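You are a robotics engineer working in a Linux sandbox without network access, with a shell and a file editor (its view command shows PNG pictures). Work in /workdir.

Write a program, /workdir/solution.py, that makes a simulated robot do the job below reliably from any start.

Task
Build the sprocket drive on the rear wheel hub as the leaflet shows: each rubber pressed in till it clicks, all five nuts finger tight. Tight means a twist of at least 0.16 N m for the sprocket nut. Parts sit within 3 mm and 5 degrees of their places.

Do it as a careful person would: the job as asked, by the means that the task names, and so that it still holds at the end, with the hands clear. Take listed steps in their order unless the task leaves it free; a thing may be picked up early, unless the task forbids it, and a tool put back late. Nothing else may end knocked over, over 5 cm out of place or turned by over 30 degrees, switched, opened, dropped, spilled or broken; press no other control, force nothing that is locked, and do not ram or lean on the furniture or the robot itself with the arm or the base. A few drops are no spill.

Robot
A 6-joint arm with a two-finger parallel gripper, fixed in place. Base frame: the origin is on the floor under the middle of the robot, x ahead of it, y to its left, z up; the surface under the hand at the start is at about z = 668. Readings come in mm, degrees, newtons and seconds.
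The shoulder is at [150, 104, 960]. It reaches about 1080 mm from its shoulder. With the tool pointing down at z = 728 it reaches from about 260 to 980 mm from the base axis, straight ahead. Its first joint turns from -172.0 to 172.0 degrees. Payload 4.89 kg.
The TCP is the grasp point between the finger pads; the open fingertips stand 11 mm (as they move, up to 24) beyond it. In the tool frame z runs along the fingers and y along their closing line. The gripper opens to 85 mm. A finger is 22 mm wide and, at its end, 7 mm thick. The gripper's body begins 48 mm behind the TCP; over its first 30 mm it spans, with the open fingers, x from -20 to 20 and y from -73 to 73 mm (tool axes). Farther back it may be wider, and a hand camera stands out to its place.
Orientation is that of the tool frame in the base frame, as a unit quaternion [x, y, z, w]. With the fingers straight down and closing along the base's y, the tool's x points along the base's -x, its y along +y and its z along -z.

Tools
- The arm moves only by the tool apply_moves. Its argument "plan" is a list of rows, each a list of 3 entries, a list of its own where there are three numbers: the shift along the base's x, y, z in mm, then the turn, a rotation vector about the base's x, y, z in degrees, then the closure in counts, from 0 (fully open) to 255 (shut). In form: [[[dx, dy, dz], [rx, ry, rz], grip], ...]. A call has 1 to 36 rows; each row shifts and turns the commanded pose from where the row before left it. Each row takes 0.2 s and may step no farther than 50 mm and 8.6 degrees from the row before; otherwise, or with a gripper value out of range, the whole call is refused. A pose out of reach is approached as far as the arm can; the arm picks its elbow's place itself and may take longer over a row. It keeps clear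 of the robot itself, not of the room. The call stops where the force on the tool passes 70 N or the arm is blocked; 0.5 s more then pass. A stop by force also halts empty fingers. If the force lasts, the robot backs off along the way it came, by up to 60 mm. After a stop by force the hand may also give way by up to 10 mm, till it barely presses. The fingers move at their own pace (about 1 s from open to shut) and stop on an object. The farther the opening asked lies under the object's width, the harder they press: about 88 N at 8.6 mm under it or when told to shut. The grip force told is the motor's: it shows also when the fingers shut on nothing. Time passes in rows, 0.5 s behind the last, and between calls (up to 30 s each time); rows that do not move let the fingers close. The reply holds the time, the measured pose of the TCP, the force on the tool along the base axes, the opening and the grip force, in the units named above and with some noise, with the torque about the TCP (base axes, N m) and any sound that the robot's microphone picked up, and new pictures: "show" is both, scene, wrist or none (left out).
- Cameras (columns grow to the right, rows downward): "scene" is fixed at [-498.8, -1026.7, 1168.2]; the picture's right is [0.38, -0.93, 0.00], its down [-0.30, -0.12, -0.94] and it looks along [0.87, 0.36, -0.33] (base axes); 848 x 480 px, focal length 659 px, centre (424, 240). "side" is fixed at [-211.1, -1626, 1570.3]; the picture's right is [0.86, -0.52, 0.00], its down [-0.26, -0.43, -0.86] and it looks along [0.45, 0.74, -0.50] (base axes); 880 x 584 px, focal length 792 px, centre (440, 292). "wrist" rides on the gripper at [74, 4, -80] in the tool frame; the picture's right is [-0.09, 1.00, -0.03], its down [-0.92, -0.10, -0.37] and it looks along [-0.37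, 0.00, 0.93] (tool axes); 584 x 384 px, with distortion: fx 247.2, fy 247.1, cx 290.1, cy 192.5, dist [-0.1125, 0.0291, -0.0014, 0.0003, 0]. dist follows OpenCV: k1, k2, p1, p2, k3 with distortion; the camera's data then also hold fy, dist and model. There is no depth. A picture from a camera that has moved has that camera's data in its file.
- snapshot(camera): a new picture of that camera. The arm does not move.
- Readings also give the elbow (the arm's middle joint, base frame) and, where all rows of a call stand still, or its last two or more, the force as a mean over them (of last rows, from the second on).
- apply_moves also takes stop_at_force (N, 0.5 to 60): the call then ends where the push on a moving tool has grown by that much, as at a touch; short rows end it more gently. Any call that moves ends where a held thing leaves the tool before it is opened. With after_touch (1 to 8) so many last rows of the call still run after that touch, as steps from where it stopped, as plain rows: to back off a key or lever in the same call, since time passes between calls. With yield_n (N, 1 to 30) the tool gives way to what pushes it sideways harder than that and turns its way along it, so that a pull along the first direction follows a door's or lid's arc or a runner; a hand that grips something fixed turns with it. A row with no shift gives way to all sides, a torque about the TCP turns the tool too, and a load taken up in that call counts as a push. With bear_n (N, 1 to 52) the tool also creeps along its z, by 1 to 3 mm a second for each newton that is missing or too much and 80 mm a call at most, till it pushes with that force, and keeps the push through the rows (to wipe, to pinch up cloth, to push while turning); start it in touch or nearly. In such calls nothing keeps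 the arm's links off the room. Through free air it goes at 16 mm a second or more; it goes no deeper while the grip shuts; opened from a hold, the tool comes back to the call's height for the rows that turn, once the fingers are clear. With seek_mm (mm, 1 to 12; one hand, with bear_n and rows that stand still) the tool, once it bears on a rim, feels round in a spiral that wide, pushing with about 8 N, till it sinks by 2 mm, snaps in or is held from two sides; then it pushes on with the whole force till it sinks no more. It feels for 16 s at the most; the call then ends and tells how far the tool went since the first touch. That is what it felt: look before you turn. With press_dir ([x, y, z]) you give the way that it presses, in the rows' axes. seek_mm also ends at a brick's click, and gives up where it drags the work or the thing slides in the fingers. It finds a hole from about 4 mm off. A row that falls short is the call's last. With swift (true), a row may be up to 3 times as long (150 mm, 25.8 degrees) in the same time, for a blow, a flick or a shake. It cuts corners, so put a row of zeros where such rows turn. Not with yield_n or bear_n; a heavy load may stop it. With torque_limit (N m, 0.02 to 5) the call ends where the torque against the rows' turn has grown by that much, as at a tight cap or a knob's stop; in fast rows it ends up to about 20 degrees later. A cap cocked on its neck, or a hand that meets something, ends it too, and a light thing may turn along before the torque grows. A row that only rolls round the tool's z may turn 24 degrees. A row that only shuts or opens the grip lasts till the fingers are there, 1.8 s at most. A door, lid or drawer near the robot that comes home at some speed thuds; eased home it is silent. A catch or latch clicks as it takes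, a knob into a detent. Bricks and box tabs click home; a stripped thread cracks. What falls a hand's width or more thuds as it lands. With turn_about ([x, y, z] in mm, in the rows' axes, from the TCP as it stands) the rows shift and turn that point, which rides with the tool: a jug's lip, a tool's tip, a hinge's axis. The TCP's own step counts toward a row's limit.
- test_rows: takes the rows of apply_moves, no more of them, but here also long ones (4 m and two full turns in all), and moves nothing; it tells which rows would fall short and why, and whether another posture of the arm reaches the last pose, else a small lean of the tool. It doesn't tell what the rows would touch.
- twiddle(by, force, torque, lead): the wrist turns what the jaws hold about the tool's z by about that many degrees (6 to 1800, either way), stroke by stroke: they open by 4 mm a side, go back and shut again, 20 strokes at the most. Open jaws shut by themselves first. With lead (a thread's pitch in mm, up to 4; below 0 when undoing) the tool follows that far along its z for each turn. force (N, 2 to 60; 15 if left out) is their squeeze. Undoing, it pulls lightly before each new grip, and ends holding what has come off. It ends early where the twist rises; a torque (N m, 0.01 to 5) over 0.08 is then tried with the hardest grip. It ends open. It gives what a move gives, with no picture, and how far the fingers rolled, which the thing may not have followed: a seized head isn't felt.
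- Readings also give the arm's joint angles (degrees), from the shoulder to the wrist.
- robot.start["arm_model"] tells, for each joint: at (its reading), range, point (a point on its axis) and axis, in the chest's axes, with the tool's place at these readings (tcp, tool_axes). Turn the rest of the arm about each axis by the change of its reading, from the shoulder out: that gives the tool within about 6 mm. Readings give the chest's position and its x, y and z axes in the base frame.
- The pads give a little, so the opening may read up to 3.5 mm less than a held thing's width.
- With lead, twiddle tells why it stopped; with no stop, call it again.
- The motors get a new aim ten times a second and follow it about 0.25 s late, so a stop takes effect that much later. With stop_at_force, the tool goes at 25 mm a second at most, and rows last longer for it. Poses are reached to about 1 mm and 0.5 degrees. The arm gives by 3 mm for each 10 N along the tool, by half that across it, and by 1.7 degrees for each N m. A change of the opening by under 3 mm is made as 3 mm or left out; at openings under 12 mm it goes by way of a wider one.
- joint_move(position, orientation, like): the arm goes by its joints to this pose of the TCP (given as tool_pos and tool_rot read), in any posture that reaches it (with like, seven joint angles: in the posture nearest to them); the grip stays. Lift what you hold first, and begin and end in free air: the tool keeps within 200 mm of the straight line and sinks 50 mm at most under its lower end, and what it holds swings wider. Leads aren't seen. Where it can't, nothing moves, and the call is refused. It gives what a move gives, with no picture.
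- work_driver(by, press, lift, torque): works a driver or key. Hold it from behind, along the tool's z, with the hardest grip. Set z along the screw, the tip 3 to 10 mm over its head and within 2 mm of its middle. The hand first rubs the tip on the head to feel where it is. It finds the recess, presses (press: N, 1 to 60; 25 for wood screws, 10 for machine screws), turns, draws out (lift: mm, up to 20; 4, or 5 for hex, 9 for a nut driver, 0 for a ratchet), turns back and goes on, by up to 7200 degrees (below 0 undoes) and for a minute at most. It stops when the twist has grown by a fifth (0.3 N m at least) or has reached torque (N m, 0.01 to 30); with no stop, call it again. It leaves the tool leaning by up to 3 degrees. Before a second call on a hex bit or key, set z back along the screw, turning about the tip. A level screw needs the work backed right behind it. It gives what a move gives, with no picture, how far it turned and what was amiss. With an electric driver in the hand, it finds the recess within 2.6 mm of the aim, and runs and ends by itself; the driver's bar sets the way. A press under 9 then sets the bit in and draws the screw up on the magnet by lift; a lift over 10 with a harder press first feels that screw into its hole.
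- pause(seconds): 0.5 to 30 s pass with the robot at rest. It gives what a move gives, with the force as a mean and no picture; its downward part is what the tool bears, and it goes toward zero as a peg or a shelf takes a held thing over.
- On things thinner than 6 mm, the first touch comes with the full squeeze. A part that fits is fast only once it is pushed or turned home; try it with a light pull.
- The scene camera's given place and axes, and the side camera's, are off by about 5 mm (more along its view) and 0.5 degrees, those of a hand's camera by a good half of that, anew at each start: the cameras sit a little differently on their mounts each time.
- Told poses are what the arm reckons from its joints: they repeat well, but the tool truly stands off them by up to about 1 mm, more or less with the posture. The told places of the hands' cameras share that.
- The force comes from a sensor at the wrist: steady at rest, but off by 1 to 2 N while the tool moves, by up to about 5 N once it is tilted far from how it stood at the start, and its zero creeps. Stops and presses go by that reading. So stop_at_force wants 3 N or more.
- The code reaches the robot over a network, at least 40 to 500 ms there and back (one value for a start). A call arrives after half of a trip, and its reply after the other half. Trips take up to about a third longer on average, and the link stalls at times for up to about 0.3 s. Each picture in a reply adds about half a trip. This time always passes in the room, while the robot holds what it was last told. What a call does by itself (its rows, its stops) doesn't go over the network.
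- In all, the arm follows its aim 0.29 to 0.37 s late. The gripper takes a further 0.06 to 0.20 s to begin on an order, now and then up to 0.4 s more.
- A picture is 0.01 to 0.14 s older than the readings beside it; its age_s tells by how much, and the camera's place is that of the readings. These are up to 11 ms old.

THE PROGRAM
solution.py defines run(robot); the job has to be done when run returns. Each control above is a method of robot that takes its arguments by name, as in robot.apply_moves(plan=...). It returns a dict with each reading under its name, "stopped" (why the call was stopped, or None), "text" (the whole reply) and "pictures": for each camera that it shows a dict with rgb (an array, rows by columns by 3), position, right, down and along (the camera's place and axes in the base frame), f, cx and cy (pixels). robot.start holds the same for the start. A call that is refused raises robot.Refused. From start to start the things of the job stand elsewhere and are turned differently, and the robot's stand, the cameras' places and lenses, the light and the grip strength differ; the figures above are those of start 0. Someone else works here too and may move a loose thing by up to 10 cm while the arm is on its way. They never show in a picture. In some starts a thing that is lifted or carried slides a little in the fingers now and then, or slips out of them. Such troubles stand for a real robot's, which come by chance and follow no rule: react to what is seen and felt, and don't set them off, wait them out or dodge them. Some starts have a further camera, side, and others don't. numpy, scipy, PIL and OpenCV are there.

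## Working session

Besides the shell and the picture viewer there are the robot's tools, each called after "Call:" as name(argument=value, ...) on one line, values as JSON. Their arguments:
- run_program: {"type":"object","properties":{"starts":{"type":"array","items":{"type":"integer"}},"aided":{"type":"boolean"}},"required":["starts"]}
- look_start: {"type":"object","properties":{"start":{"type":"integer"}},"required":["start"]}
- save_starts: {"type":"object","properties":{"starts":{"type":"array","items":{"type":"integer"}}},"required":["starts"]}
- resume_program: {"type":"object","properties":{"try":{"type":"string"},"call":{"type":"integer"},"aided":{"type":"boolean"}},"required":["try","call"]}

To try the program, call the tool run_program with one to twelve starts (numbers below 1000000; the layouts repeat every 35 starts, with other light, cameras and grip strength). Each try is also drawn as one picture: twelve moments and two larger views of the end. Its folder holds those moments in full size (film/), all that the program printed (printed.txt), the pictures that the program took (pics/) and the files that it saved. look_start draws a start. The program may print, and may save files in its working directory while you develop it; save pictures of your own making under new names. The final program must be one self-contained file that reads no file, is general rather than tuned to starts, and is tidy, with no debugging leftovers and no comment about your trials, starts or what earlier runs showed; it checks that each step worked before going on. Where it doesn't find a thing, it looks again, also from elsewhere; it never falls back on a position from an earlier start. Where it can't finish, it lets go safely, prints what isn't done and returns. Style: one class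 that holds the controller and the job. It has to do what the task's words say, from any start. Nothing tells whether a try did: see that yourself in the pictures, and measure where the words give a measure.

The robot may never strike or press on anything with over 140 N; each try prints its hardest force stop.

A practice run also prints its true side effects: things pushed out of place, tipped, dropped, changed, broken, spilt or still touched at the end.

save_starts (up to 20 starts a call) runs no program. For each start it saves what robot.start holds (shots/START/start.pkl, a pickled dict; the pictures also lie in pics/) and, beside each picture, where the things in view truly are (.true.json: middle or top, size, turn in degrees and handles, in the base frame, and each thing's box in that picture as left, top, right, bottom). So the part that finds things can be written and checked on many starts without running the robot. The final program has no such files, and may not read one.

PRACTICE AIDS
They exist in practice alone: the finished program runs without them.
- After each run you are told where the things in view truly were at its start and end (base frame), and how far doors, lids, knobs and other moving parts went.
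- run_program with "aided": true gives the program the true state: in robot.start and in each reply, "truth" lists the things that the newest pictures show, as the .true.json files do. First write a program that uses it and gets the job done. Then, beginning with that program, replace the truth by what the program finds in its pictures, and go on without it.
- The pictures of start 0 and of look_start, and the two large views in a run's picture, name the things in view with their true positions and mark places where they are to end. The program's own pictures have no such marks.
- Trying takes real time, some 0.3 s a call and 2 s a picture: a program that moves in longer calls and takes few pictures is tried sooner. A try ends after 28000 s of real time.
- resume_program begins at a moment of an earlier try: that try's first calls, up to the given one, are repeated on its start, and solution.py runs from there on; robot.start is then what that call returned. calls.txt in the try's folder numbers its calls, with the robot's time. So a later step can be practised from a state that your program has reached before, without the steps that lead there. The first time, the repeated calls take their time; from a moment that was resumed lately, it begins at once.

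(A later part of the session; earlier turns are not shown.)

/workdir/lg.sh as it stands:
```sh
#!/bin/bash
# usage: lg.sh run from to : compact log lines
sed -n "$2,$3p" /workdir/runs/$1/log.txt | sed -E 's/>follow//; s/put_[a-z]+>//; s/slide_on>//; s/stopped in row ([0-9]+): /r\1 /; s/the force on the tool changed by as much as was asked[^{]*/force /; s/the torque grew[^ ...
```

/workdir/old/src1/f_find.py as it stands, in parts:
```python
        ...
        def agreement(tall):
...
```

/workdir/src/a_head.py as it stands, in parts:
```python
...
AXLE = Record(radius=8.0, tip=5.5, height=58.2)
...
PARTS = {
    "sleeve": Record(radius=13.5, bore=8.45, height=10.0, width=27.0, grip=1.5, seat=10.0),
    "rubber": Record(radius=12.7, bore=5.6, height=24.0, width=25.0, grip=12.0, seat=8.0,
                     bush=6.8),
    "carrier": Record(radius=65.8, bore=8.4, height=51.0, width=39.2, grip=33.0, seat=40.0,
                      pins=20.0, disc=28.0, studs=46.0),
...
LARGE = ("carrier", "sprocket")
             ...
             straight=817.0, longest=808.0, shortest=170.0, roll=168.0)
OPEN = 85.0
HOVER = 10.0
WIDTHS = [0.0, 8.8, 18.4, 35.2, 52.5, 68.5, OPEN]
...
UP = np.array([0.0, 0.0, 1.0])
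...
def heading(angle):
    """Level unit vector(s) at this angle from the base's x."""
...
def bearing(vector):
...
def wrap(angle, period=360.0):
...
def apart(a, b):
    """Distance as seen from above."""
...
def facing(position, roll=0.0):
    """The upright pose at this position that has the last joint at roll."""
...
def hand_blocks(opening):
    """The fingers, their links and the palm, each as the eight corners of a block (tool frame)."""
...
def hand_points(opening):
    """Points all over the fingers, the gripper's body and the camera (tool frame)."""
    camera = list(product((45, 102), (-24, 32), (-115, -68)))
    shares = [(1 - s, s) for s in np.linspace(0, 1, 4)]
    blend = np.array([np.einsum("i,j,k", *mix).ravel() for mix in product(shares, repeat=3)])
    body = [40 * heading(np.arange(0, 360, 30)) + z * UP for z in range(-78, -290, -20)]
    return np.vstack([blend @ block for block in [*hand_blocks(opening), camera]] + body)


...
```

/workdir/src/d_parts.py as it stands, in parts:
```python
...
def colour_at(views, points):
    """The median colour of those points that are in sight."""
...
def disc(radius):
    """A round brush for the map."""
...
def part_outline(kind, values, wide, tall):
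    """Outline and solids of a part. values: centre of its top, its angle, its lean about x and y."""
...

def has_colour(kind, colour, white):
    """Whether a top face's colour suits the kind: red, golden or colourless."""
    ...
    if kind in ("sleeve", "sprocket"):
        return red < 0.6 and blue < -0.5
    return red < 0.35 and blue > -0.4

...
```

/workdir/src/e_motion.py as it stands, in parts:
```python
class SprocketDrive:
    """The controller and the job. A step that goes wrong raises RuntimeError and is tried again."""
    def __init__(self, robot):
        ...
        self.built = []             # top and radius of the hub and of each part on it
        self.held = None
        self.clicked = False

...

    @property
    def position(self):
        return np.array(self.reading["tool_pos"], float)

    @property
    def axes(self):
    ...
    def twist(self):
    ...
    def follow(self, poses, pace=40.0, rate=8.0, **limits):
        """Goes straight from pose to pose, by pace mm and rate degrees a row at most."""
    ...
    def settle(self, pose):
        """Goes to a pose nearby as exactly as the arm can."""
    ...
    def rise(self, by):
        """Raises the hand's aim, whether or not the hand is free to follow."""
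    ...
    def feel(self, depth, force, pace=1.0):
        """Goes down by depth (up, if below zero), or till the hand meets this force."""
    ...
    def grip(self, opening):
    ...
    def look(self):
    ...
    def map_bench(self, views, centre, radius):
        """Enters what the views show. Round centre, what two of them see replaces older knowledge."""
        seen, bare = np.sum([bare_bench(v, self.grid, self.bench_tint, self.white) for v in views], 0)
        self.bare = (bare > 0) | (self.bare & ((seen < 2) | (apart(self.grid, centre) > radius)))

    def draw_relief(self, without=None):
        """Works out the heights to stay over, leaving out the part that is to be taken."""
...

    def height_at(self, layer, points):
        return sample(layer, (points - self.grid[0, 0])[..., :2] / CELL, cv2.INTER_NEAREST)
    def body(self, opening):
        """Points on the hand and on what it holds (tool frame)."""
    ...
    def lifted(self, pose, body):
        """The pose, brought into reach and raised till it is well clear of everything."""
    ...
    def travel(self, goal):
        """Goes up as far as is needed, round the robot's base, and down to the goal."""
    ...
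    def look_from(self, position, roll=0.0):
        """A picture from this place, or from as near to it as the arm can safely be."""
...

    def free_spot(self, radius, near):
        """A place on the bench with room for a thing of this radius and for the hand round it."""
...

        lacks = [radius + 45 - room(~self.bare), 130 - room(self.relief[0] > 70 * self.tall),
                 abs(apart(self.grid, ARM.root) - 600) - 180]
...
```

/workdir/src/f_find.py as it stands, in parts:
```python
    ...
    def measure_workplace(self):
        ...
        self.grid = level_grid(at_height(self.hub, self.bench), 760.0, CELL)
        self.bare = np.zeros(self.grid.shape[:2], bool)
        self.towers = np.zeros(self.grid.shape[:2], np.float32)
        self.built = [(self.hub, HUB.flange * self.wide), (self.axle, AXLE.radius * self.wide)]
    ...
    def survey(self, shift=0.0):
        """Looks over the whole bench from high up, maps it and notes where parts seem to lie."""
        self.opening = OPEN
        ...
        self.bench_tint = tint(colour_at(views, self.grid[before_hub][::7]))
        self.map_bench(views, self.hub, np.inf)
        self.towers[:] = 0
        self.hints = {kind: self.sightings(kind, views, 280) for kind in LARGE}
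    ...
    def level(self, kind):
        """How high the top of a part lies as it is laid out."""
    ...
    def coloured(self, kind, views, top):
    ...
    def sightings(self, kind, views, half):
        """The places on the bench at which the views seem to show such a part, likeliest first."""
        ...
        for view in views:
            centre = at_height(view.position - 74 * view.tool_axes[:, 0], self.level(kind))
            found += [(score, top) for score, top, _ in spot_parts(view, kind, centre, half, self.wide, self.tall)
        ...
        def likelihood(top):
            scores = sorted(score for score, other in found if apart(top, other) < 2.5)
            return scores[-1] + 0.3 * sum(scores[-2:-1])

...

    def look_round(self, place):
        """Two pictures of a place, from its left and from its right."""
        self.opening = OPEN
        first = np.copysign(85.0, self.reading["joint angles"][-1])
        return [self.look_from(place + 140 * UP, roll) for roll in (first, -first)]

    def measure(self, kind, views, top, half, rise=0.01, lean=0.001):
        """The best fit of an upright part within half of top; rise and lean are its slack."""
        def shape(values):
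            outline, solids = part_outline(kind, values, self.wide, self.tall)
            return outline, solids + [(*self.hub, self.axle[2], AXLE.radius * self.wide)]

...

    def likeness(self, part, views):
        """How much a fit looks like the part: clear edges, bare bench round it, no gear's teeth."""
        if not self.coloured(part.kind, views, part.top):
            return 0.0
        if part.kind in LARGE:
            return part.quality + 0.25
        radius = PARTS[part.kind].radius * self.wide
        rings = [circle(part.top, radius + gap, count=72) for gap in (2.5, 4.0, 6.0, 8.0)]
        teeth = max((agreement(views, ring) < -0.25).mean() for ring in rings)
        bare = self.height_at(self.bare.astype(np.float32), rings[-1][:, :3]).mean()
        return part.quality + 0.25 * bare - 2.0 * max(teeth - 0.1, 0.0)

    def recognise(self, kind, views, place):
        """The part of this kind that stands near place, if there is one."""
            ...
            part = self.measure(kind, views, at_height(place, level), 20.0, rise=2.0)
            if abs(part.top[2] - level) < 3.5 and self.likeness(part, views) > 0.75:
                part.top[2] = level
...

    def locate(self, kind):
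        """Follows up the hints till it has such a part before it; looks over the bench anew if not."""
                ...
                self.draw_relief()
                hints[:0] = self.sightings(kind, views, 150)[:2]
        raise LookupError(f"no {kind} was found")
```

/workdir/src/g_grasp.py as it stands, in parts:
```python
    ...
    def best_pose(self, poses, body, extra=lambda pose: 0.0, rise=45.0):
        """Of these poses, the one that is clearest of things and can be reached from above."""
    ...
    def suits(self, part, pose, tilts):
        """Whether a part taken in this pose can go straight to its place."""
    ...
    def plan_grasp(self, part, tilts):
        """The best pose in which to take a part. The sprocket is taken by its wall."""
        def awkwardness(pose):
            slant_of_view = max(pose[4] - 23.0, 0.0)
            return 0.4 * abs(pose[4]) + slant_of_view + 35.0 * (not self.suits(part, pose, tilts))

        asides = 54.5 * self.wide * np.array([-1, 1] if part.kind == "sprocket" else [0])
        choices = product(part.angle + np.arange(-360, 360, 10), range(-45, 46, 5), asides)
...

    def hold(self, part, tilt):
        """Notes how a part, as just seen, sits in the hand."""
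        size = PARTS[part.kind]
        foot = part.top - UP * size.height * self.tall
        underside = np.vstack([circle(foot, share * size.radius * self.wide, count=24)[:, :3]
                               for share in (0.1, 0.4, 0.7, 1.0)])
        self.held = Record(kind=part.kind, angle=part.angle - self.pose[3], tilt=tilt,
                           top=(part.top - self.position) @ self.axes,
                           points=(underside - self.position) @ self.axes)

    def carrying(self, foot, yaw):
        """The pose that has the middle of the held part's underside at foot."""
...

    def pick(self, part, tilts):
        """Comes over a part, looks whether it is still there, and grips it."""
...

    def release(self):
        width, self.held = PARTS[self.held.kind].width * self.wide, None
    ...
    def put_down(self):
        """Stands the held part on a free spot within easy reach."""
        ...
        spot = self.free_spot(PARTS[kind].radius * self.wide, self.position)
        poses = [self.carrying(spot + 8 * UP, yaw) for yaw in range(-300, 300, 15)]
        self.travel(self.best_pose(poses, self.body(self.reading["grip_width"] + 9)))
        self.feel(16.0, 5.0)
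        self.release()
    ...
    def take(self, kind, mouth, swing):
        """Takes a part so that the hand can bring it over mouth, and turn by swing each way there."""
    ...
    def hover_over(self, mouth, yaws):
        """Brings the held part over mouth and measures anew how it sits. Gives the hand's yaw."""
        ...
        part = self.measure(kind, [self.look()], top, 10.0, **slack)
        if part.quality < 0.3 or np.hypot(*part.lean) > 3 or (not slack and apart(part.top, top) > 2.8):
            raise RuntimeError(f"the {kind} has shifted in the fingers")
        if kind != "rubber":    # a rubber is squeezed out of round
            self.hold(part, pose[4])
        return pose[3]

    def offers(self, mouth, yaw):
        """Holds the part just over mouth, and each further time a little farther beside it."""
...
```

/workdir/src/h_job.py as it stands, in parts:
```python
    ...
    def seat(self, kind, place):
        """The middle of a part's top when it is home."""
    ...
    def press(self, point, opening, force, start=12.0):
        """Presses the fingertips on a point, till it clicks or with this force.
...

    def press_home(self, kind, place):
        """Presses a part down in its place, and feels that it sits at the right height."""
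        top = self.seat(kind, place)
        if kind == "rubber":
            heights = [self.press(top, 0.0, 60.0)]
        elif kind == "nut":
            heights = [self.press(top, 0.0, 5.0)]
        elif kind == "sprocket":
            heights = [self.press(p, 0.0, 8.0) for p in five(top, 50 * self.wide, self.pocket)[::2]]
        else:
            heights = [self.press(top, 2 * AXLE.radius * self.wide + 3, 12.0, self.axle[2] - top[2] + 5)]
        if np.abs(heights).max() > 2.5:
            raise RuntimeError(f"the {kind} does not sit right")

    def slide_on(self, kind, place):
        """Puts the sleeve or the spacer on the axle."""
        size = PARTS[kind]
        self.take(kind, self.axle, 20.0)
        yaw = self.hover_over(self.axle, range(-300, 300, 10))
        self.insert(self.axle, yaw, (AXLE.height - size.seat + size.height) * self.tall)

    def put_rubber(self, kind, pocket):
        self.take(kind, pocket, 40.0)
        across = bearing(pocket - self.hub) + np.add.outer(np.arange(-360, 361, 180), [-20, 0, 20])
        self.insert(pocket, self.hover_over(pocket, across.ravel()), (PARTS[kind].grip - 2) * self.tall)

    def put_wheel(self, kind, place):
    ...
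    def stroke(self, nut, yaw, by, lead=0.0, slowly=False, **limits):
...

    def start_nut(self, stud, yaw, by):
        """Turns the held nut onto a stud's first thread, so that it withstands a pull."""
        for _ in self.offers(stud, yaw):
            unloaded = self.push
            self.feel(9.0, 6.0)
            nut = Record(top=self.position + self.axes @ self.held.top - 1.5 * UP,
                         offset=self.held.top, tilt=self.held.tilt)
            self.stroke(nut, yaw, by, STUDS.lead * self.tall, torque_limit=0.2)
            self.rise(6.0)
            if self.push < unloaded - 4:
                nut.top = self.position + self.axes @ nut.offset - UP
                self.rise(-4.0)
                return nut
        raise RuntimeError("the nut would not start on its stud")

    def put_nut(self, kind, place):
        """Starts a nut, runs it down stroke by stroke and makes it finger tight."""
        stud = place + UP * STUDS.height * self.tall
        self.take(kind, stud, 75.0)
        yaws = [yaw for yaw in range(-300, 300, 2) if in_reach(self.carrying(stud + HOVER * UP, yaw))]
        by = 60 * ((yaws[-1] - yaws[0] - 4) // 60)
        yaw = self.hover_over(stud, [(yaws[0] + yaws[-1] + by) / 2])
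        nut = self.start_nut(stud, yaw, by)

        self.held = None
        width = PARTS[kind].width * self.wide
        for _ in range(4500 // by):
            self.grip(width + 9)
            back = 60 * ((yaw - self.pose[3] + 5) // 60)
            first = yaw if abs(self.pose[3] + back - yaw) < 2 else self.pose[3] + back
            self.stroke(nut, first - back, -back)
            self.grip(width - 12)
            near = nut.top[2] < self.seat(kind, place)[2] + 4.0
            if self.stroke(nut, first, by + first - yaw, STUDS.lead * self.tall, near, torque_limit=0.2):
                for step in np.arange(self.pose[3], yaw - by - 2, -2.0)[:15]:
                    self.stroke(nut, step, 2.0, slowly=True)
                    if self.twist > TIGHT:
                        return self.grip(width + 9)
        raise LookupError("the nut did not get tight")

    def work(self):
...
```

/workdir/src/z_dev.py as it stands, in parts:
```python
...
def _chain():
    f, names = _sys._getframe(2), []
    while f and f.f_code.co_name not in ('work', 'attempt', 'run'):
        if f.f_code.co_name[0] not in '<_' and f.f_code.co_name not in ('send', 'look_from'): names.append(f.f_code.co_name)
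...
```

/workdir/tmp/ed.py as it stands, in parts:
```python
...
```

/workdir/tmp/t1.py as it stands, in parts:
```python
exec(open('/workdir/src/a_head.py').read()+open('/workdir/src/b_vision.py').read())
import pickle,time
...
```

View /workdir/tmp/m.png

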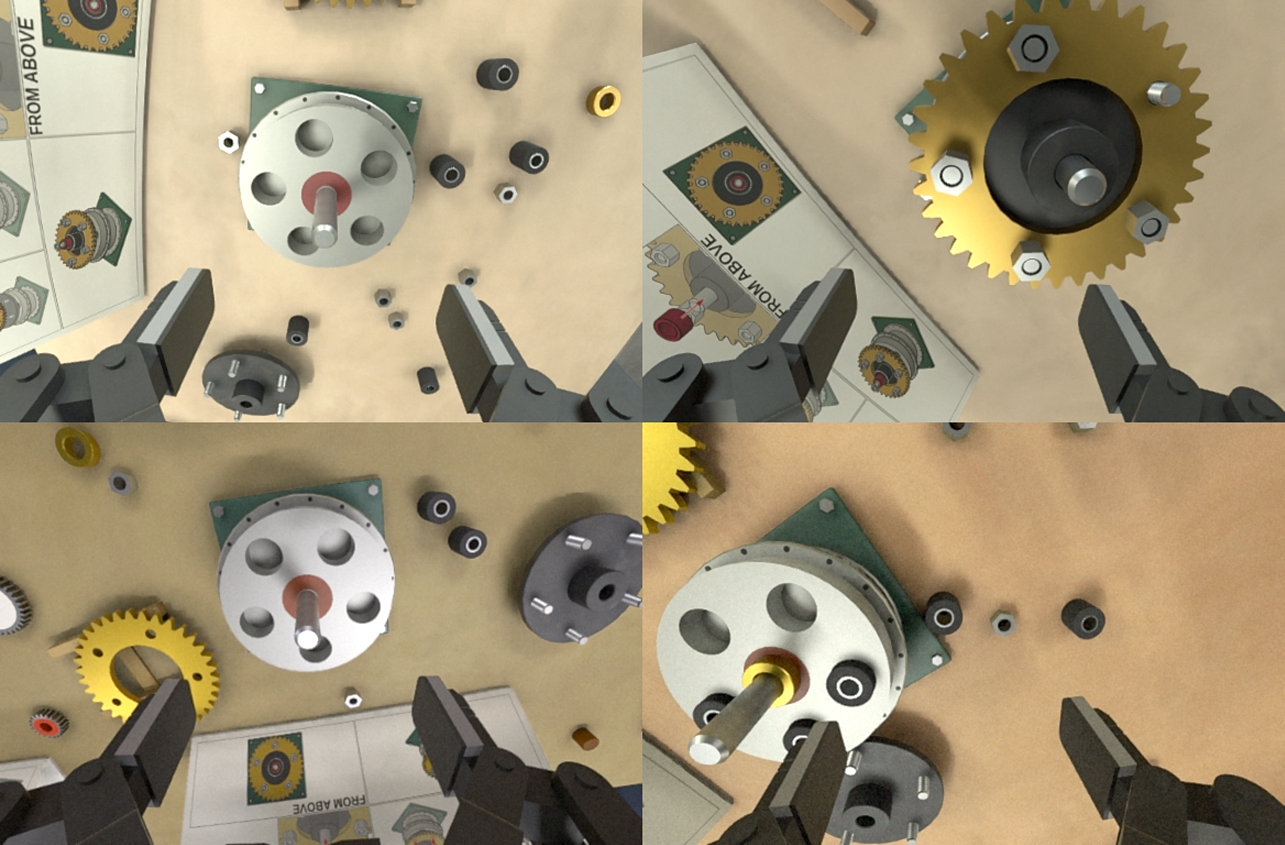

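```bash
cd /workdir/tmp && cp -r ../src ../old/src_ctx3 && grep -h "left the tool" ../runs/01[2-5]*/log.txt | sed -E 's/F\[[^]]*\] T\[[^]]*\]//; s/  +/ /g' | cut -c1-200; cat > e40.py <<'E'
from ed import *
sub('a_head.py','''    """Points all over the fingers, the gripper's body and the camera (tool frame)."""
    camera = list(product((45, 102), (-24, 32), (-115, -68)))
''','''    """Points all over the fingers, the gripper's body and the camera (tool frame)."""
    camera = list(product((45, 102), (-24, 32), (-115, -68)))
    back = list(product((-60, -38), (-12, 12), (-115, -84)))
''')
sub('a_head.py','''    body = [40 * heading''','''    body = [42 * heading''')
sub('a_head.py','''[*hand_blocks(opening), camera]]''','''[*hand_blocks(opening), camera, back]]''')
sub('a_head.py','''OPEN = 85.0
''','''CAMERA = np.array([74.0, 4.0, -80.0])
OPEN = 85.0
''')
sub('d_parts.py','blue < -0.5','blue < -0.3')
sub('d_parts.py','''def has_colour(''','''def proportions(part, views, wide, tall):
    """Fits a small part's bore and rim each by itself. Gives the share of them that then lies
    on edges, and by how much they miss the part's sizes. Blur makes a wall look thicker."""
    def shape(values):
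        bore, rim = (part_outline(part.kind, np.r_[values[:4], 0, 0], wide * (1 + more / radius), tall)[0]
                     for more, radius in zip(values[4:], (size.bore, size.radius)))
        return np.vstack([bore[:36], rim[36:]]), []

    size = PARTS[part.kind]
    values, support = fit(shape, np.r_[part.top, part.angle, 0, 0], [2, 2, 2, 5, 2, 2], views)
    return support, np.maximum(abs(values[4:] - (-0.6, 0.25)) - (0.6, 0.5), 0).sum()


def has_colour(''')
sub('e_motion.py','''    def free_spot(''','''    def look_inward(self, position, side):
        """A picture from this place, with the camera standing out towards the bearing side."""
        return self.look_from(position, np.clip(wrap(facing(position)[3] - side + 180), -160, 160))

    def free_spot(''')
sub('e_motion.py','self.relief[0] > 70 * self.tall','self.relief[0] > 60 * self.tall')
sub('e_motion.py','''        self.held = None
        self.clicked''','''        self.failed = []            # poses in which a grasp went wrong
        self.held = None
        self.clicked''')
sub('e_motion.py','''    def height_at(''','''    @property
    def solids(self):
        return [(*top[:2], self.bench, top[2], radius) for top, radius in self.built]

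    def height_at(''')
sub('f_find.py','''        self.map_bench(views, self.hub, np.inf)
''','''        views += [self.look_inward(self.hub + 60 * heading(side) + 130 * UP, side)
                  for side in outward + np.array([35, 125, 215, 305])]
        self.map_bench(views, self.hub, np.inf)
''')
sub('f_find.py','''        """Looks over the whole bench from high up, maps it and notes where parts seem to lie."""''','''        """Looks over the whole bench and round the hub, maps it and notes where parts seem to lie."""''')
sub('f_find.py','view.position - 74 * view.tool_axes[:, 0]','view.position - view.tool_axes @ CAMERA')
sub('f_find.py','''            return scores[-1] + 0.3 * sum(scores[-2:-1])''','''            return scores[-1] + 0.3 * sum(scores[-2:-1]) - 0.002 * max(apart(top, self.hub) - 480, 0)''')
between('f_find.py','    def look_round(','    def measure(','''    def look_round(self, place):
        """Two pictures of a place from opposite sides, such that the hub does not hide it."""
        self.opening = OPEN
        if apart(place, self.hub) < 150:
            outward = bearing(place - self.hub)
            return [self.look_inward(place + 140 * UP, outward + side) for side in (-70, 70)]
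        first = np.copysign(85.0, self.reading["joint angles"][-1])
        return [self.look_from(place + 140 * UP, roll) for roll in (first, -first)]

''')
sub('f_find.py','solids + [(*self.hub, self.axle[2], AXLE.radius * self.wide)]','solids + self.solids')
between('f_find.py','    def likeness(','    def recognise(','''    def likeness(self, part, views):
        """How much a fit looks like the part: its colour, clear edges, its sizes, no gear's teeth."""
        if not self.coloured(part.kind, views, part.top):
            return 0.0
        if part.kind in LARGE:
            return part.quality + 0.05
        radius = PARTS[part.kind].radius * self.wide
        rings = [circle(part.top, radius + gap, count=72) for gap in (2.5, 4.0, 6.0, 8.0)]
        teeth = max((agreement(views, ring, self.solids) < -0.25).mean() for ring in rings)
        support, misfit = proportions(part, views, self.wide, self.tall)
        return (part.quality + support) / 2 - 0.25 * misfit - 1.5 * max(teeth - 0.25, 0.0)

''')
sub('f_find.py','self.likeness(part, views) > 0.75','self.likeness(part, views) > 0.55')
sub('f_find.py','''                hints[:0] = self.sightings(kind, views, 150)[:2]
''','''                for other in self.sightings(kind, views, 150)[:3]:
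                    hints.insert(0 if self.recognise(kind, views, other) else len(hints), other)
''')
E
python3 e40.py; cat > t44.py <<'E'
from lib import *
for r in sorted(glob.glob('/workdir/runs/01[15]_*')):
    r=os.path.basename(r); J=JOB(r,sorted(glob.glob(f'/workdir/runs/{r}/map*.z'))[0].split('/')[-1][:-2])
    T={(t['name'],round(t['centre'][0]/9),round(t['centre'][1]/9)):t for t in TRUTH(r) if t['name'] in NAMES.values()}.values()
    print(r,round(J.wide,2),round(max(apart(t['centre'],J.hub) for t in T)),[(t['name'][-6:],round(apart(t['centre'],J.hub)-71.5*J.wide)) for t in T if apart(t['centre'],J.hub)<71.5*J.wide+75])
E
python3 t44.py
```

```text
415 t893 put_down>travel>follow d[56.19 48.26 95.51] j-149.0 w5.9 f0.0 STOP stopped in row 3: the held thing left the tool; the commanded pose is now the measured one 
202 t439 press_home>press>rise d[-33.22 -28.79 39.72] j125.7 w7.7 f0.1 STOP stopped in row 4: the held thing left the tool; the commanded pose is now the measured one 
PRINT stopped in row 4: the held thing left the tool; the commanded pose is now the measured one
159 t319 put_down>travel>follow d[ -78.49 -122.82 45.94] j-75.1 w16.1 f0.0 STOP stopped in row 9: the held thing left the tool; the commanded pose is now the measured one {'heard': 'thud'}
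725 t1631 put_nut>hover_over>travel>follow d[ -19.49 -136.32 24.74] j-38.4 w5.2 f0.0 STOP stopped in row 23: the held thing left the tool; the commanded pose is now the measured on 
180 t403 put_rubber>hover_over>travel>follow d[ 7.62 -149.7 29.87] j-86.7 w16.0 f0.0 STOP stopped in row 4: the held thing left the tool; the commanded pose is now the measured one 
011_start0 1.02 336 [('et nut', 73)]
011_start11 1.03 337 [('rubber', 24)]
011_start20 1.0 318 [('sleeve', 47), ('rubber', 61)]
011_start24 0.93 394 [('rubber', 75), ('rubber', 54)]
011_start28 1.01 414 [('rubber', 31), ('et nut', 72)]
011_start31 1.06 385 [('sleeve', 48), ('rubber', 63), ('et nut', 51)]
011_start34 1.11 387 [('rubber', 73), ('et nut', 51)]
011_start7 1.07 423 [('rubber', 67), ('rubber', 45), ('et nut', 65), ('et nut', 59)]
015_start1 0.93 306 [('rubber', 36), ('et nut', 22)]
015_start11 1.03 337 [('rubber', 24)]
015_start18 1.13 418 [('rubber', 30)]
015_start2 1.03 300 [('rubber', 66), ('et nut', 40), ('et nut', 56)]
015_start24 0.93 394 [('rubber', 75), ('rubber', 54)]
015_start31 1.07 384 [('sleeve', 48), ('rubber', 63), ('et nut', 51)]
015_start34 1.11 387 [('rubber', 73), ('et nut', 51)]
015_start7 1.07 423 [('rubber', 67), ('rubber', 46), ('et nut', 65), ('et nut', 60)]
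```

```bash
cd /workdir && grep -c "look_inward\|proportions\|CAMERA" src/*.py; sed -n 1,400p runs/015_start34/log.txt | grep -n "put_wheel" | head -3; grep -n "put_nut" runs/015_start34/log.txt | head -1; n=$(grep -n "put_nut>hover_over" runs/015_start34/log.txt | head -1 | cut -d: -f1); ./lg.sh 015_start34 $n $((n+62)) | cut -c1-140
```

```text
src/a_head.py:2
src/b_vision.py:0
src/c_fit.py:0
src/d_parts.py:1
src/e_motion.py:1
src/f_find.py:4
src/g_grasp.py:0
src/h_job.py:0
src/z_dev.py:0
268:239 t522 put_wheel>take>locate>look_round>travel>follow d[-210.58  119.1   122.37] j-85.1 F[1.2, 0.1, 0.6] T[-0.03, 0.18, -0.02] w85.3 f0.0  
269:   look v048 put_wheel>take>locate>look_round>look
270:241 t529 put_wheel>take>locate>look_round>travel>follow d[-210.78  119.4   122.27] j85.1 F[0.4, 0.8, 0.5] T[-0.12, 0.07, 0.0] w85.3 f0.1  
344:305 t666 put_nut>take>locate>look_round>travel>follow d[ 99.72 -85.7   81.37] j-84.7 F[0.5, 0.0, 1.1] T[-0.02, 0.1, 0.0] w84.8 f0.1  
327 t723 hover_over>travel d[43.12 36.4 74.27] j-72.4 F[-0.4, 1.2, 0.5] T[0.03] w18.9 f48.3 
 look v064 hover_over>look
 measure nut q0.62 d[41.99 39.7 58.28] a11.8 err[-0.23 -1.9 0.28] yaw135.0 tilt2
329 t725 start_nut>offers>settle d[44.02 37.1 66.87] j-73.1 F[-0.9, 0.9, 0.6] T[-0.01] w18.9 f48.6 
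330 t726 start_nut>offers>settle d[43.12 37.8 66.67] j-73.0 F[-0.6, 0.7, 0.3] T[0.01] w18.9 f48.8 
331 t729 start_nut>feel d[43.32 38. 60.77] j-73.0 F[-0.4, 1.3, 5.6] T[-0.01] w18.9 f49.5 
332 t735 start_nut>stroke d[38.62 42.4 59.97] j55.5 F[0.5, 0.6, 7.5] T[0.01] w18.9 f48.9 
333 t736 start_nut>rise d[38.62 42.1 60.47] j55.7 F[-0.6, -1.4, -3.6] T[-0.01] w18.9 f49.1 
334 t740 start_nut>offers>settle d[43.22 36.9 64.17] j-72.3 F[-2.8, -0.6, -10.5] T[-0.04] w18.9 f49.1 
335 t742 start_nut>offers>settle d[43.12 37.1 66.07] j-72.4 F[-5.4, -4.2, -11.6] T[-0.01] w18.9 f48.9 
336 t743 start_nut>offers>settle d[43.12 37. 66.87] j-72.4 F[-4.1, -5.4, -10.6] T[0.03] w18.9 f48.5 
337 t744 start_nut>offers>settle d[43.32 37.1 67.77] j-72.4 F[-5.9, -7.4, -9.8] T[-0.01] w18.9 f48.5 
338 t748 start_nut>feel d[43.22 37.3 62.17] j-72.4 F[-5.2, -6.9, -3.0] T[0.05] w18.9 f48.7 
339 t752 start_nut>stroke d[38.12 43. 60.57] j55.9 F[-1.9, -2.5, -1.7] T[0.01] w18.9 f49.1 
340 t754 start_nut>rise d[38.12 42.8 62.17] j56.0 F[-5.4, -5.0, -8.6] T[-0.06] w18.9 f49.3 
341 t758 start_nut>offers>settle d[43.52 36.7 71.17] j-73.7 F[-1.3, 0.9, 0.2] T[-0.04] w18.9 f49.2 
342 t761 start_nut>feel d[43.82 36.6 61.67] j-73.7 F[0.2, 1.8, 1.2] T[0.01] w18.9 f49.0 
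343 t767 start_nut>stroke d[38.82 41.6 61.07] j55.7 F[0.0, 5.2, 1.7] T[0.07] w18.9 f49.1 
344 t769 start_nut>rise d[38.72 41.6 61.47] j55.8 F[-1.8, 2.6, -6.1] T[0.0] w18.9 f49.0 
345 t771 start_nut>rise d[38.72 41.7 61.37] j55.9 F[-0.7, 2.8, 0.0] T[0.02] w18.9 f49.0 
346 t773 grip d[38.72 41.7 61.37] j56.2 F[1.4, -0.7, 1.3] T[0.01] w27.9 f0.1 
347 t778 stroke d[43.72 37.3 61.77] j-73.2 F[-0.9, 0.9, 0.2] T[-0.02] w27.9 f0.1 
348 t779 grip d[43.82 37.3 61.77] j-73.1 F[-0.5, 0.8, 0.2] T[0.0] w18.9 f48.8 
349 t785 stroke d[38.62 41.7 61.17] j55.6 F[3.4, 4.1, 4.3] T[0.06] w19.1 f49.3 
350 t788 grip d[38.52 41.8 61.17] j55.6 F[1.4, -0.8, 1.5] T[0.03] w27.9 f0.1 
351 t792 stroke d[42.92 36.9 58.97] j-72.6 F[-0.7, 0.7, 0.6] T[-0.01] w27.9 f0.1 
352 t794 grip d[42.92 37. 59.07] j-72.5 F[-0.3, 1.0, 0.6] T[-0.01] w19.1 f48.9 
353 t800 stroke d[38.62 41.8 59.17] j55.8 F[-2.5, 0.1, 1.0] T[0.05] w19.1 f49.2 
354 t802 grip d[38.92 41.5 59.87] j55.8 F[1.4, -0.8, 1.2] T[0.02] w27.9 f0.0 
355 t806 stroke d[43.42 37.5 59.57] j-73.1 F[-0.4, 0.5, 0.5] T[0.0] w27.9 f0.0 
356 t808 grip d[43.32 37.6 59.77] j-73.1 F[-0.7, 0.9, 0.7] T[-0.05] w19.1 f48.8 
357 t814 stroke d[38.72 41.7 59.37] j55.6 F[1.7, -0.3, 1.6] T[0.01] w18.9 f48.8 
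358 t816 grip d[38.72 41.8 59.47] j56.1 F[1.3, -0.8, 1.0] T[0.01] w27.9 f0.2 
359 t820 stroke d[43.52 37.4 58.57] j-73.2 F[-1.4, 1.0, 0.3] T[-0.05] w27.9 f0.1 
360 t822 grip d[43.42 37.4 58.67] j-73.2 F[-1.3, 1.0, 0.7] T[-0.01] w19.1 f48.5 
361 t829 stroke d[39.22 41.7 58.37] j55.7 F[0.3, -1.6, 1.5] T[0.05] w19.1 f48.9 
362 t831 grip d[39.12 41.8 59.17] j55.7 F[1.3, -0.9, 1.1] T[0.03] w27.9 f0.1 
363 t835 stroke d[42.92 37.4 57.97] j-72.5 F[-0.7, 0.6, 0.7] T[-0.01] w27.9 f0.1 
364 t837 grip d[42.92 37.6 58.27] j-72.5 F[-0.4, 1.6, 1.1] T[-0.04] w18.9 f48.5 
365 t843 stroke d[38.62 41.7 57.87] j55.7 F[4.3, 2.2, 1.3] T[0.03] w18.9 f48.5 
366 t844 grip d[38.62 41.7 57.87] j55.7 F[1.7, -0.8, 1.1] T[0.0] w27.9 f0.1 
367 t849 stroke d[43.12 37.6 57.87] j-73.1 F[-0.8, 1.1, 0.0] T[-0.02] w27.9 f0.1 
368 t851 grip d[43.02 37.7 58.07] j-73.1 F[-0.9, 0.5, 0.7] T[0.02] w18.9 f48.9 
369 t857 stroke d[38.82 42. 57.37] j56.1 F[2.0, 0.6, 1.6] T[0.04] w18.9 f48.3 
370 t859 grip d[38.82 42. 57.37] j56.1 F[1.5, -1.0, 1.2] T[0.03] w27.9 f0.1 
371 t863 stroke d[42.42 37.2 57.77] j-73.1 F[-0.6, 1.2, 0.1] T[0.01] w27.9 f0.0 
372 t865 grip d[42.72 37.4 57.97] j-73.0 F[1.4, 2.4, 1.0] T[0.0] w18.9 f49.1 
373 t872 stroke d[39.32 41.6 57.37] j55.8 F[2.5, 1.5, 1.6] T[0.08] w18.9 f48.3 
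374 t874 grip d[39.32 41.4 56.97] j55.8 F[1.3, -0.8, 1.2] T[0.02] w27.9 f0.1 
375 t878 stroke d[43.02 37.5 57.47] j-72.8 F[-0.9, 0.9, 0.4] T[-0.01] w27.9 f0.0 
376 t880 grip d[43.02 37.8 57.37] j-72.8 F[-0.7, 1.5, 0.4] T[-0.04] w18.9 f49.0 
377 t886 stroke d[39.02 41.9 56.67] j55.8 F[3.5, 2.5, 1.8] T[0.05] w18.9 f48.3 
378 t888 grip d[39.12 41.9 56.57] j55.9 F[1.5, -1.0, 1.3] T[0.03] w27.9 f0.2 
379 t893 stroke d[43.02 37.5 56.17] j-72.9 F[-1.1, 0.9, 0.2] T[-0.03] w27.9 f0.2 
380 t895 grip d[43.02 37.6 56.27] j-72.9 F[-0.3, 1.6, 0.6] T[-0.01] w18.9 f48.8 
381 t900 stroke d[39.02 41.7 56.07] j55.8 F[4.2, 2.5, 1.5] T[0.04] w18.9 f48.8 
382 t903 grip d[39.02 41.7 55.97] j56.0 F[1.9, -1.3, 1.2] T[0.04] w27.9 f0.0 
383 t907 stroke d[42.72 37.5 56.57] j-72.6 F[-0.7, 1.1, 0.3] T[-0.02] w27.9 f0.1 
384 t909 grip d[42.72 37.7 56.57] j-73.1 F[-0.7, 1.5, 0.4] T[-0.04] w18.9 f48.9 
385 t915 stroke d[39.02 41.7 55.97] j56.2 F[3.4, 3.5, 1.6] T[0.07] w18.9 f48.7 
386 t917 grip d[39.12 41.7 55.87] j56.2 F[1.3, -0.9, 1.0] T[0.03] w27.9 f0.0 
387 t921 stroke d[42.82 37.3 55.27] j-73.1 F[-0.9, 0.5, 0.6] T[-0.04] w27.9 f0.1 
388 t923 grip d[42.92 37.5 55.67] j-73.0 F[0.1, 1.3, 0.9] T[-0.03] w19.1 f48.1 
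```

```bash
cd /workdir/tmp && cat > e41.py <<'E'
from ed import *
sub('d_parts.py','''def has_colour(''','''def lying_outline(kind, middle, angle, eye, wide, tall):
    """The edges that a small part shows to this eye when it lies with its bore along angle."""
    size, axes = PARTS[kind], np.array([heading(angle + 90), UP, heading(angle)])
    sight, radius = axes @ (eye - middle), size.radius * wide
    end = UP * np.copysign(size.height * tall / 2, sight[2])
    far = circle(-end, radius)
    flanks = [np.r_[side * unit(np.cross(UP, sight)) + share * end, UP, 0]
              for side in (-radius, radius) for share in np.linspace(-0.8, 0.8, 12)]
    outline = np.vstack([circle(end, radius), circle(end, size.bore * wide),
                         far[far[:, :2] @ sight[:2] > 0], flanks])
    return np.c_[outline[:, :3] @ axes + middle, outline[:, 3:6] @ axes, outline[:, 6]]


def spot_lying(views, kind, middle, wide, tall):
    """The best (score, middle, angle) of a part that lies on its side about there."""
    shifts = level_grid(np.zeros(3), 12.0, 0.75).reshape(-1, 1, 3)
    best = (-1.0, middle, 0.0)
    for angle in np.arange(0.0, 180.0, 5.0):
        scores = np.zeros(len(shifts))
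        for view in views:
            outline = lying_outline(kind, middle, angle, view.position, wide, tall)
            pixels = project(view, outline[:, :3] + shifts)
            scores += along_edges(view.edges, pixels, trace(view, outline, ())[1]).mean(1) / len(views)
        if scores.max() > best[0]:
            best = (scores.max(), middle + shifts[scores.argmax(), 0], angle)
    return best


def has_colour(''')
sub('e_motion.py','''(apart(self.grid, centre) > radius)))
''','''(apart(self.grid, centre) > radius)))
        self.was_bare |= self.bare
''')
sub('f_find.py','''        self.bare = np.zeros(self.grid.shape[:2], bool)
''','''        self.bare, self.was_bare = np.zeros((2, *self.grid.shape[:2]), bool)
''')
between('f_find.py','    def locate(',None,'''    def newcomers(self, kind):
        """Places that were bare and now hold something of about this part's size, likeliest first."""
        new = cv2.morphologyEx((self.was_bare & ~self.bare).astype(np.uint8), cv2.MORPH_OPEN, disc(2 * CELL))
        _, _, stats, cells = cv2.connectedComponentsWithStats(new)
        size = PARTS[kind]
        misfits = abs(np.log(stats[1:, cv2.CC_STAT_AREA] * CELL ** 2 / (2 * size.radius * size.height)))
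        return [at_height(self.grid[0, 0, :2] + CELL * cells[1 + k], self.level(kind))
                for k in np.argsort(misfits) if misfits[k] < 1.3]

    def visit(self, kind, place):
        """Looks closely for a part at a place, and notes those that stand round about instead."""
        views = self.look_round(place)
        self.map_bench(views, place, 130.0)
        self.draw_relief()
        part = self.recognise(kind, views, place)
        for other in [] if part else self.sightings(kind, views, 150)[:3]:
            self.hints[kind].insert(0 if self.recognise(kind, views, other) else 10, other)
        if part and kind in LARGE:
            self.loose[kind] = part.top
        return part

    def locate(self, kind):
        """Follows up the hints till it has such a part before it; looks over the bench anew if not."""
        for shift in (0.0, 10.0, -10.0):
            if shift:
                self.survey(shift)
                self.hints[kind][:0] = self.newcomers(kind)[:4]
            hints, visited = self.hints[kind], []
            while hints and len(visited) < (12 if shift else 7):
                place = hints.pop(0)
                if all(apart(place, other) > 15 for other in visited):
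                    part = self.visit(kind, place)
                    if part:
                        return part
                    visited = [] if self.stand_up(kind, place) else visited + [place]
        raise LookupError(f"no {kind} was found")

''')
sub('g_grasp.py','''            slant_of_view = max(pose[4] - 23.0, 0.0)
            return 0.4 * abs(pose[4]) + slant_of_view + 35.0 * (not self.suits(part, pose, tilts))
''','''            eye = pose[:3] + 45 * UP + attitude(*pose[3:]) @ CAMERA
            poor_view = max(pose[4] - 23.0, 0.0) + 200.0 * hidden(part.top[None], eye, solids)[0]
            failures = sum(all(abs(pose - other) < (40, 40, 40, 35, 12)) for other in self.failed)
            return 0.4 * abs(pose[4]) + poor_view + 150.0 * failures + 35.0 * (not self.suits(part, pose, tilts))
''')
sub('g_grasp.py','''        asides = 54.5''','''        solids = [(*solid[:4], solid[4] + 8) for solid in self.solids if solid[4] > 50]
        asides = 54.5''')
between('g_grasp.py','    def hold(','    def carrying(','''    def hold(self, part, tilt):
        """Notes how a part, as just seen, sits in the hand, and the tilt at which it is upright."""
        size = PARTS[part.kind]
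        half, axes = UP * size.height * self.tall / 2, attitude(self.pose[3], tilt)
        middle = (part.top - half - self.position) @ self.axes
        underside = np.vstack([circle(-half, share * size.radius * self.wide, count=24)[:, :3]
                               for share in (0.1, 0.4, 0.7, 1.0)])
        self.held = Record(kind=part.kind, angle=part.angle - self.pose[3], tilt=tilt,
                           top=middle + half @ axes, points=middle + underside @ axes)

''')
between('g_grasp.py','    def pick(','    def release(','''    def seize(self, part, pose, tilt):
        """Feels its way down to a pose and grips the part there."""
        size = PARTS[part.kind]
        width = size.width * self.wide
        self.opening = width + 12
        self.settle(np.r_[at_height(pose, self.position[2]), pose[3:]])
        if self.feel(self.position[2] - pose[2], 5.0, pace=2.0):
            if self.position[2] > pose[2] + 2.5 + 0.2 * abs(pose[4]):
                raise RuntimeError(f"the hand met something on its way down to the {part.kind}")
            self.follow([raised(self.pose, 1.5)])
        self.grip(width - 12)
        give = 8.0 if part.kind in ("rubber", "sprocket") else 3.5
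        if self.reading["finger_force"] < 8 or not -give < self.reading["grip_width"] - width < 6:
            self.grip(width + 12)
            raise RuntimeError(f"the fingers did not close on the {part.kind}")
        part.top -= self.axes[:, 1] * ((pose[:3] - self.position) @ self.axes[:, 1])
        self.hold(part, tilt)
        self.hints[part.kind] = [place for place in self.hints[part.kind] if apart(place, part.top) > 15]
        self.was_bare |= apart(self.grid, part.top) < size.radius * self.wide + 4
        self.loose.pop(part.kind, None)
        self.draw_relief(without=part)

    def pick(self, part, tilts):
        """Comes over a part, looks whether it is still there, and grips it."""
        self.draw_relief(without=part)
        pose = self.plan_grasp(part, tilts)
        self.draw_relief()
        self.opening = PARTS[part.kind].width * self.wide + 24
        self.failed.append(pose)
        self.travel(raised(pose, 45.0))
        before, part = part, self.measure(part.kind, [self.look()], part.top, 8.0)
        if part.quality < 0.45:
            raise RuntimeError(f"the {part.kind} is no longer where it was")
        pose[:3] += part.top - before.top
        self.seize(part, pose, pose[4])
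        self.failed.pop()
        return self.suits(part, pose, tilts)

    def stand_up(self, kind, near):
        """Sets a fallen part on its end again, if one lies near this place. Tells whether it did."""
        size = PARTS[kind]
        radius, width = size.radius * self.wide, size.width * self.wide
        for place in [p for p in self.newcomers(kind) if kind not in LARGE and apart(p, near) < 130][:2]:
            views = [self.look_from(place + 90 * UP, roll) for roll in (-135, -45, 45, 135)]
            score, middle, angle = spot_lying(views, kind, at_height(place, self.bench + radius), self.wide, self.tall)
            if (score < 0.45 or not has_colour(kind, colour_at(views, circle(middle, 3.0)[:, :3]), self.white)
                    or any(self.recognise(other, views, place) for other in PARTS if other not in LARGE)):
                continue
            part = Record(kind=kind, top=middle + UP * size.height * self.tall / 2, angle=angle)
            poses = [pinch_pose(at_height(middle, self.bench + 1.5), radius - 1.5, angle + more, tilt, width)
                     for more in range(-360, 360, 180) for tilt in (-45, -35, 20, 30)]
            self.draw_relief(without=part)
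            pose = self.best_pose(poses, hand_points(width + 12), lambda p: 50.0 * (p[4] in (-35, 20)))
            self.draw_relief()
            self.opening = width + 12
            self.travel(raised(pose, 45.0))
            self.seize(part, pose, 35 if pose[4] < 0 else -50)
            self.put_down()
            return True
        return False

''')
sub('g_grasp.py','spot + 8 * UP','spot + 15 * UP')
sub('g_grasp.py','self.feel(16.0, 5.0)','self.feel(24.0, 5.0)')
sub('g_grasp.py','''        if part.quality < 0.3 or np.hypot(*part.lean) > 3 or (not slack and apart(part.top, top) > 2.8):
            raise RuntimeError(f"the {kind} has shifted in the fingers")
        if kind != "rubber":    # a rubber is squeezed out of round
            self.hold(part, pose[4])
''','''        plain = part.quality > (0.3 if slack else 0.4)
        if (not plain or np.hypot(*part.lean) > 3) if slack else (plain and apart(part.top, top) > 2.8):
            raise RuntimeError(f"the {kind} has shifted in the fingers")
        if plain and kind != "rubber":    # a rubber is squeezed out of round
            self.hold(part, pose[4])
''')
between('h_job.py','    def press_home(','    def slide_on(','''    def press_home(self, kind, place):
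        """Presses a part down in its place and feels its height. Tells whether it is there."""
        top = self.seat(kind, place)
        if kind == "rubber":
            heights = [self.press(top, 0.0, 60.0)]
        elif kind == "nut":
            heights = [self.press(top, 0.0, 5.0)]
        elif kind == "sprocket":
            heights = [self.press(p, 0.0, 8.0) for p in five(top, 50 * self.wide, self.pocket)[::2]]
        else:
            heights = [self.press(top, 2 * AXLE.radius * self.wide + 3, 12.0, self.axle[2] - top[2] + 5)]
        if max(heights) > 2.5:
            raise RuntimeError(f"the {kind} stands too high")
        return min(heights) > -4.0

    def make_room(self):
        """Moves aside the nuts and the spacer that the sprocket would keep the hand away from."""
        for kind in ("nut", "spacer"):
            reach = PARTS["sprocket"].radius * self.wide + 62
            for place in [place for place in self.hints[kind] if apart(place, self.hub) < reach][:4]:
                part = self.visit(kind, place)
                if part:
                    self.pick(part, range(-45, 46, 5))
                    self.put_down()

''')
between('h_job.py','    def start_nut(',None,'''    def start_nut(self, stud, yaw, by):
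        """Turns the held nut onto a stud's first thread, so that it withstands a pull."""
        unloaded = self.push
        for _ in self.offers(stud, yaw):
            self.feel(9.0, 6.0)
            nut = Record(top=self.position + self.axes @ self.held.top - 1.5 * UP,
                         offset=self.held.top, tilt=self.held.tilt)
            self.stroke(nut, yaw, by, STUDS.lead * self.tall, torque_limit=0.2)
            self.rise(5.0 + max(self.push - unloaded, 0.0) / 2)
            if self.push < unloaded - 4.5:
                nut.top = self.position + self.axes @ nut.offset - UP
                self.rise((self.push - unloaded) / 2)
                self.held = None
                return nut
        raise RuntimeError("the nut would not start on its stud")

    def tighten(self, nut, yaw, by):
        """Runs a started nut down, in strokes from yaw, till it takes the finger-tight twist."""
        width = PARTS["nut"].width * self.wide
        for _ in range(4500 // by):
            self.grip(width + 9)
            back = 60 * ((yaw - self.pose[3] + 5) // 60)
            first = yaw if abs(self.pose[3] + back - yaw) < 2 else self.pose[3] + back
            self.stroke(nut, first - back, -back)
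            self.grip(width - 12)
            near = nut.top[2] < self.seat("nut", nut.top)[2] + 4.0
            if self.stroke(nut, first, by + first - yaw, STUDS.lead * self.tall, near, torque_limit=0.2):
                for step in np.arange(self.pose[3], yaw - by - 2, -2.0)[:15]:
                    self.stroke(nut, step, 2.0, slowly=True)
                    if self.twist > TIGHT:
                        return self.grip(width + 9)
        raise LookupError("a nut did not get tight")

    def put_nut(self, kind, place):
        stud = place + UP * STUDS.height * self.tall
        self.take(kind, stud, 75.0)
        yaws = [yaw for yaw in range(-300, 300, 2) if in_reach(self.carrying(stud + HOVER * UP, yaw))]
        by = 60 * ((yaws[-1] - yaws[0] - 4) // 60)
        yaw = self.hover_over(stud, [(yaws[0] + yaws[-1] + by) / 2])
        self.attempt(self.tighten, self.start_nut(stud, yaw, by), yaw, by)

    # ------------------------------------------------------------ the whole job

    def attempt(self, step, *arguments):
        """Runs a step till it works. LookupError means that the job cannot go on."""
        for _ in range(7):
            try:
                if self.held:
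                    self.put_down()
                return step(*arguments)
            except (RuntimeError, self.robot.Refused) as trouble:
                print(f"Trying again: {trouble}.")
        raise LookupError("the same step went wrong again and again")

    def build(self):
        """Mounts the parts in the leaflet's order, the nuts crosswise."""
        self.attempt(self.measure_workplace)
        places = {"rubber": five(self.hub, HUB.pitch * self.wide, self.pocket),
                  "nut": five(self.hub, STUDS.pitch * self.wide, self.pocket + 36)[[0, 2, 4, 1, 3]]}
        steps = {"sleeve": self.slide_on, "rubber": self.put_rubber, "carrier": self.put_wheel,
                 "sprocket": self.put_wheel, "nut": self.put_nut, "spacer": self.slide_on}
        for kind, step in steps.items():
            if kind == "carrier":
                self.attempt(self.make_room)
            for place in places.get(kind, [self.hub]):
                for _ in range(3):
                    self.attempt(step, kind, place)
                    if self.attempt(self.press_home, kind, place):
                        break
                else:
                    raise LookupError(f"the {kind} is not in its place")
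                self.missing[kind] -= 1
                self.built.append((self.seat(kind, place), PARTS[kind].radius * self.wide))
                self.draw_relief()

    def withdraw(self):
        """Lets go of whatever the hand has, and takes it well clear of the work."""
        if self.reading["finger_force"] > 3:
            self.grip(self.reading["grip_width"] + 9)
        self.travel(drawn_in(raised(self.lifted(self.pose, self.body(self.opening)), 100.0)))

    def work(self):
        for stage in (self.build, lambda: self.attempt(self.withdraw)):
            try:
                stage()
            except LookupError as trouble:
                print(f"Stopped: {trouble}.")
        left = [f"{count} x {kind}" for kind, count in self.missing.items() if count]
        print("Not mounted: " + ", ".join(left) if left else "The sprocket drive is built.")


def run(robot):
    SprocketDrive(robot).work()
''')
sub('e_motion.py','''        self.held = None
        self.clicked''','''        self.missing = {kind: 5 if kind in ("rubber", "nut") else 1 for kind in PARTS}
        self.held = None
        self.clicked''')
sub('z_dev.py',"('work', 'attempt', 'run')","('build', 'attempt', 'run')")
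E
python3 e41.py && cd .. && ./mk.sh z_dev.py
```

```text
1399 ../solution.py
```

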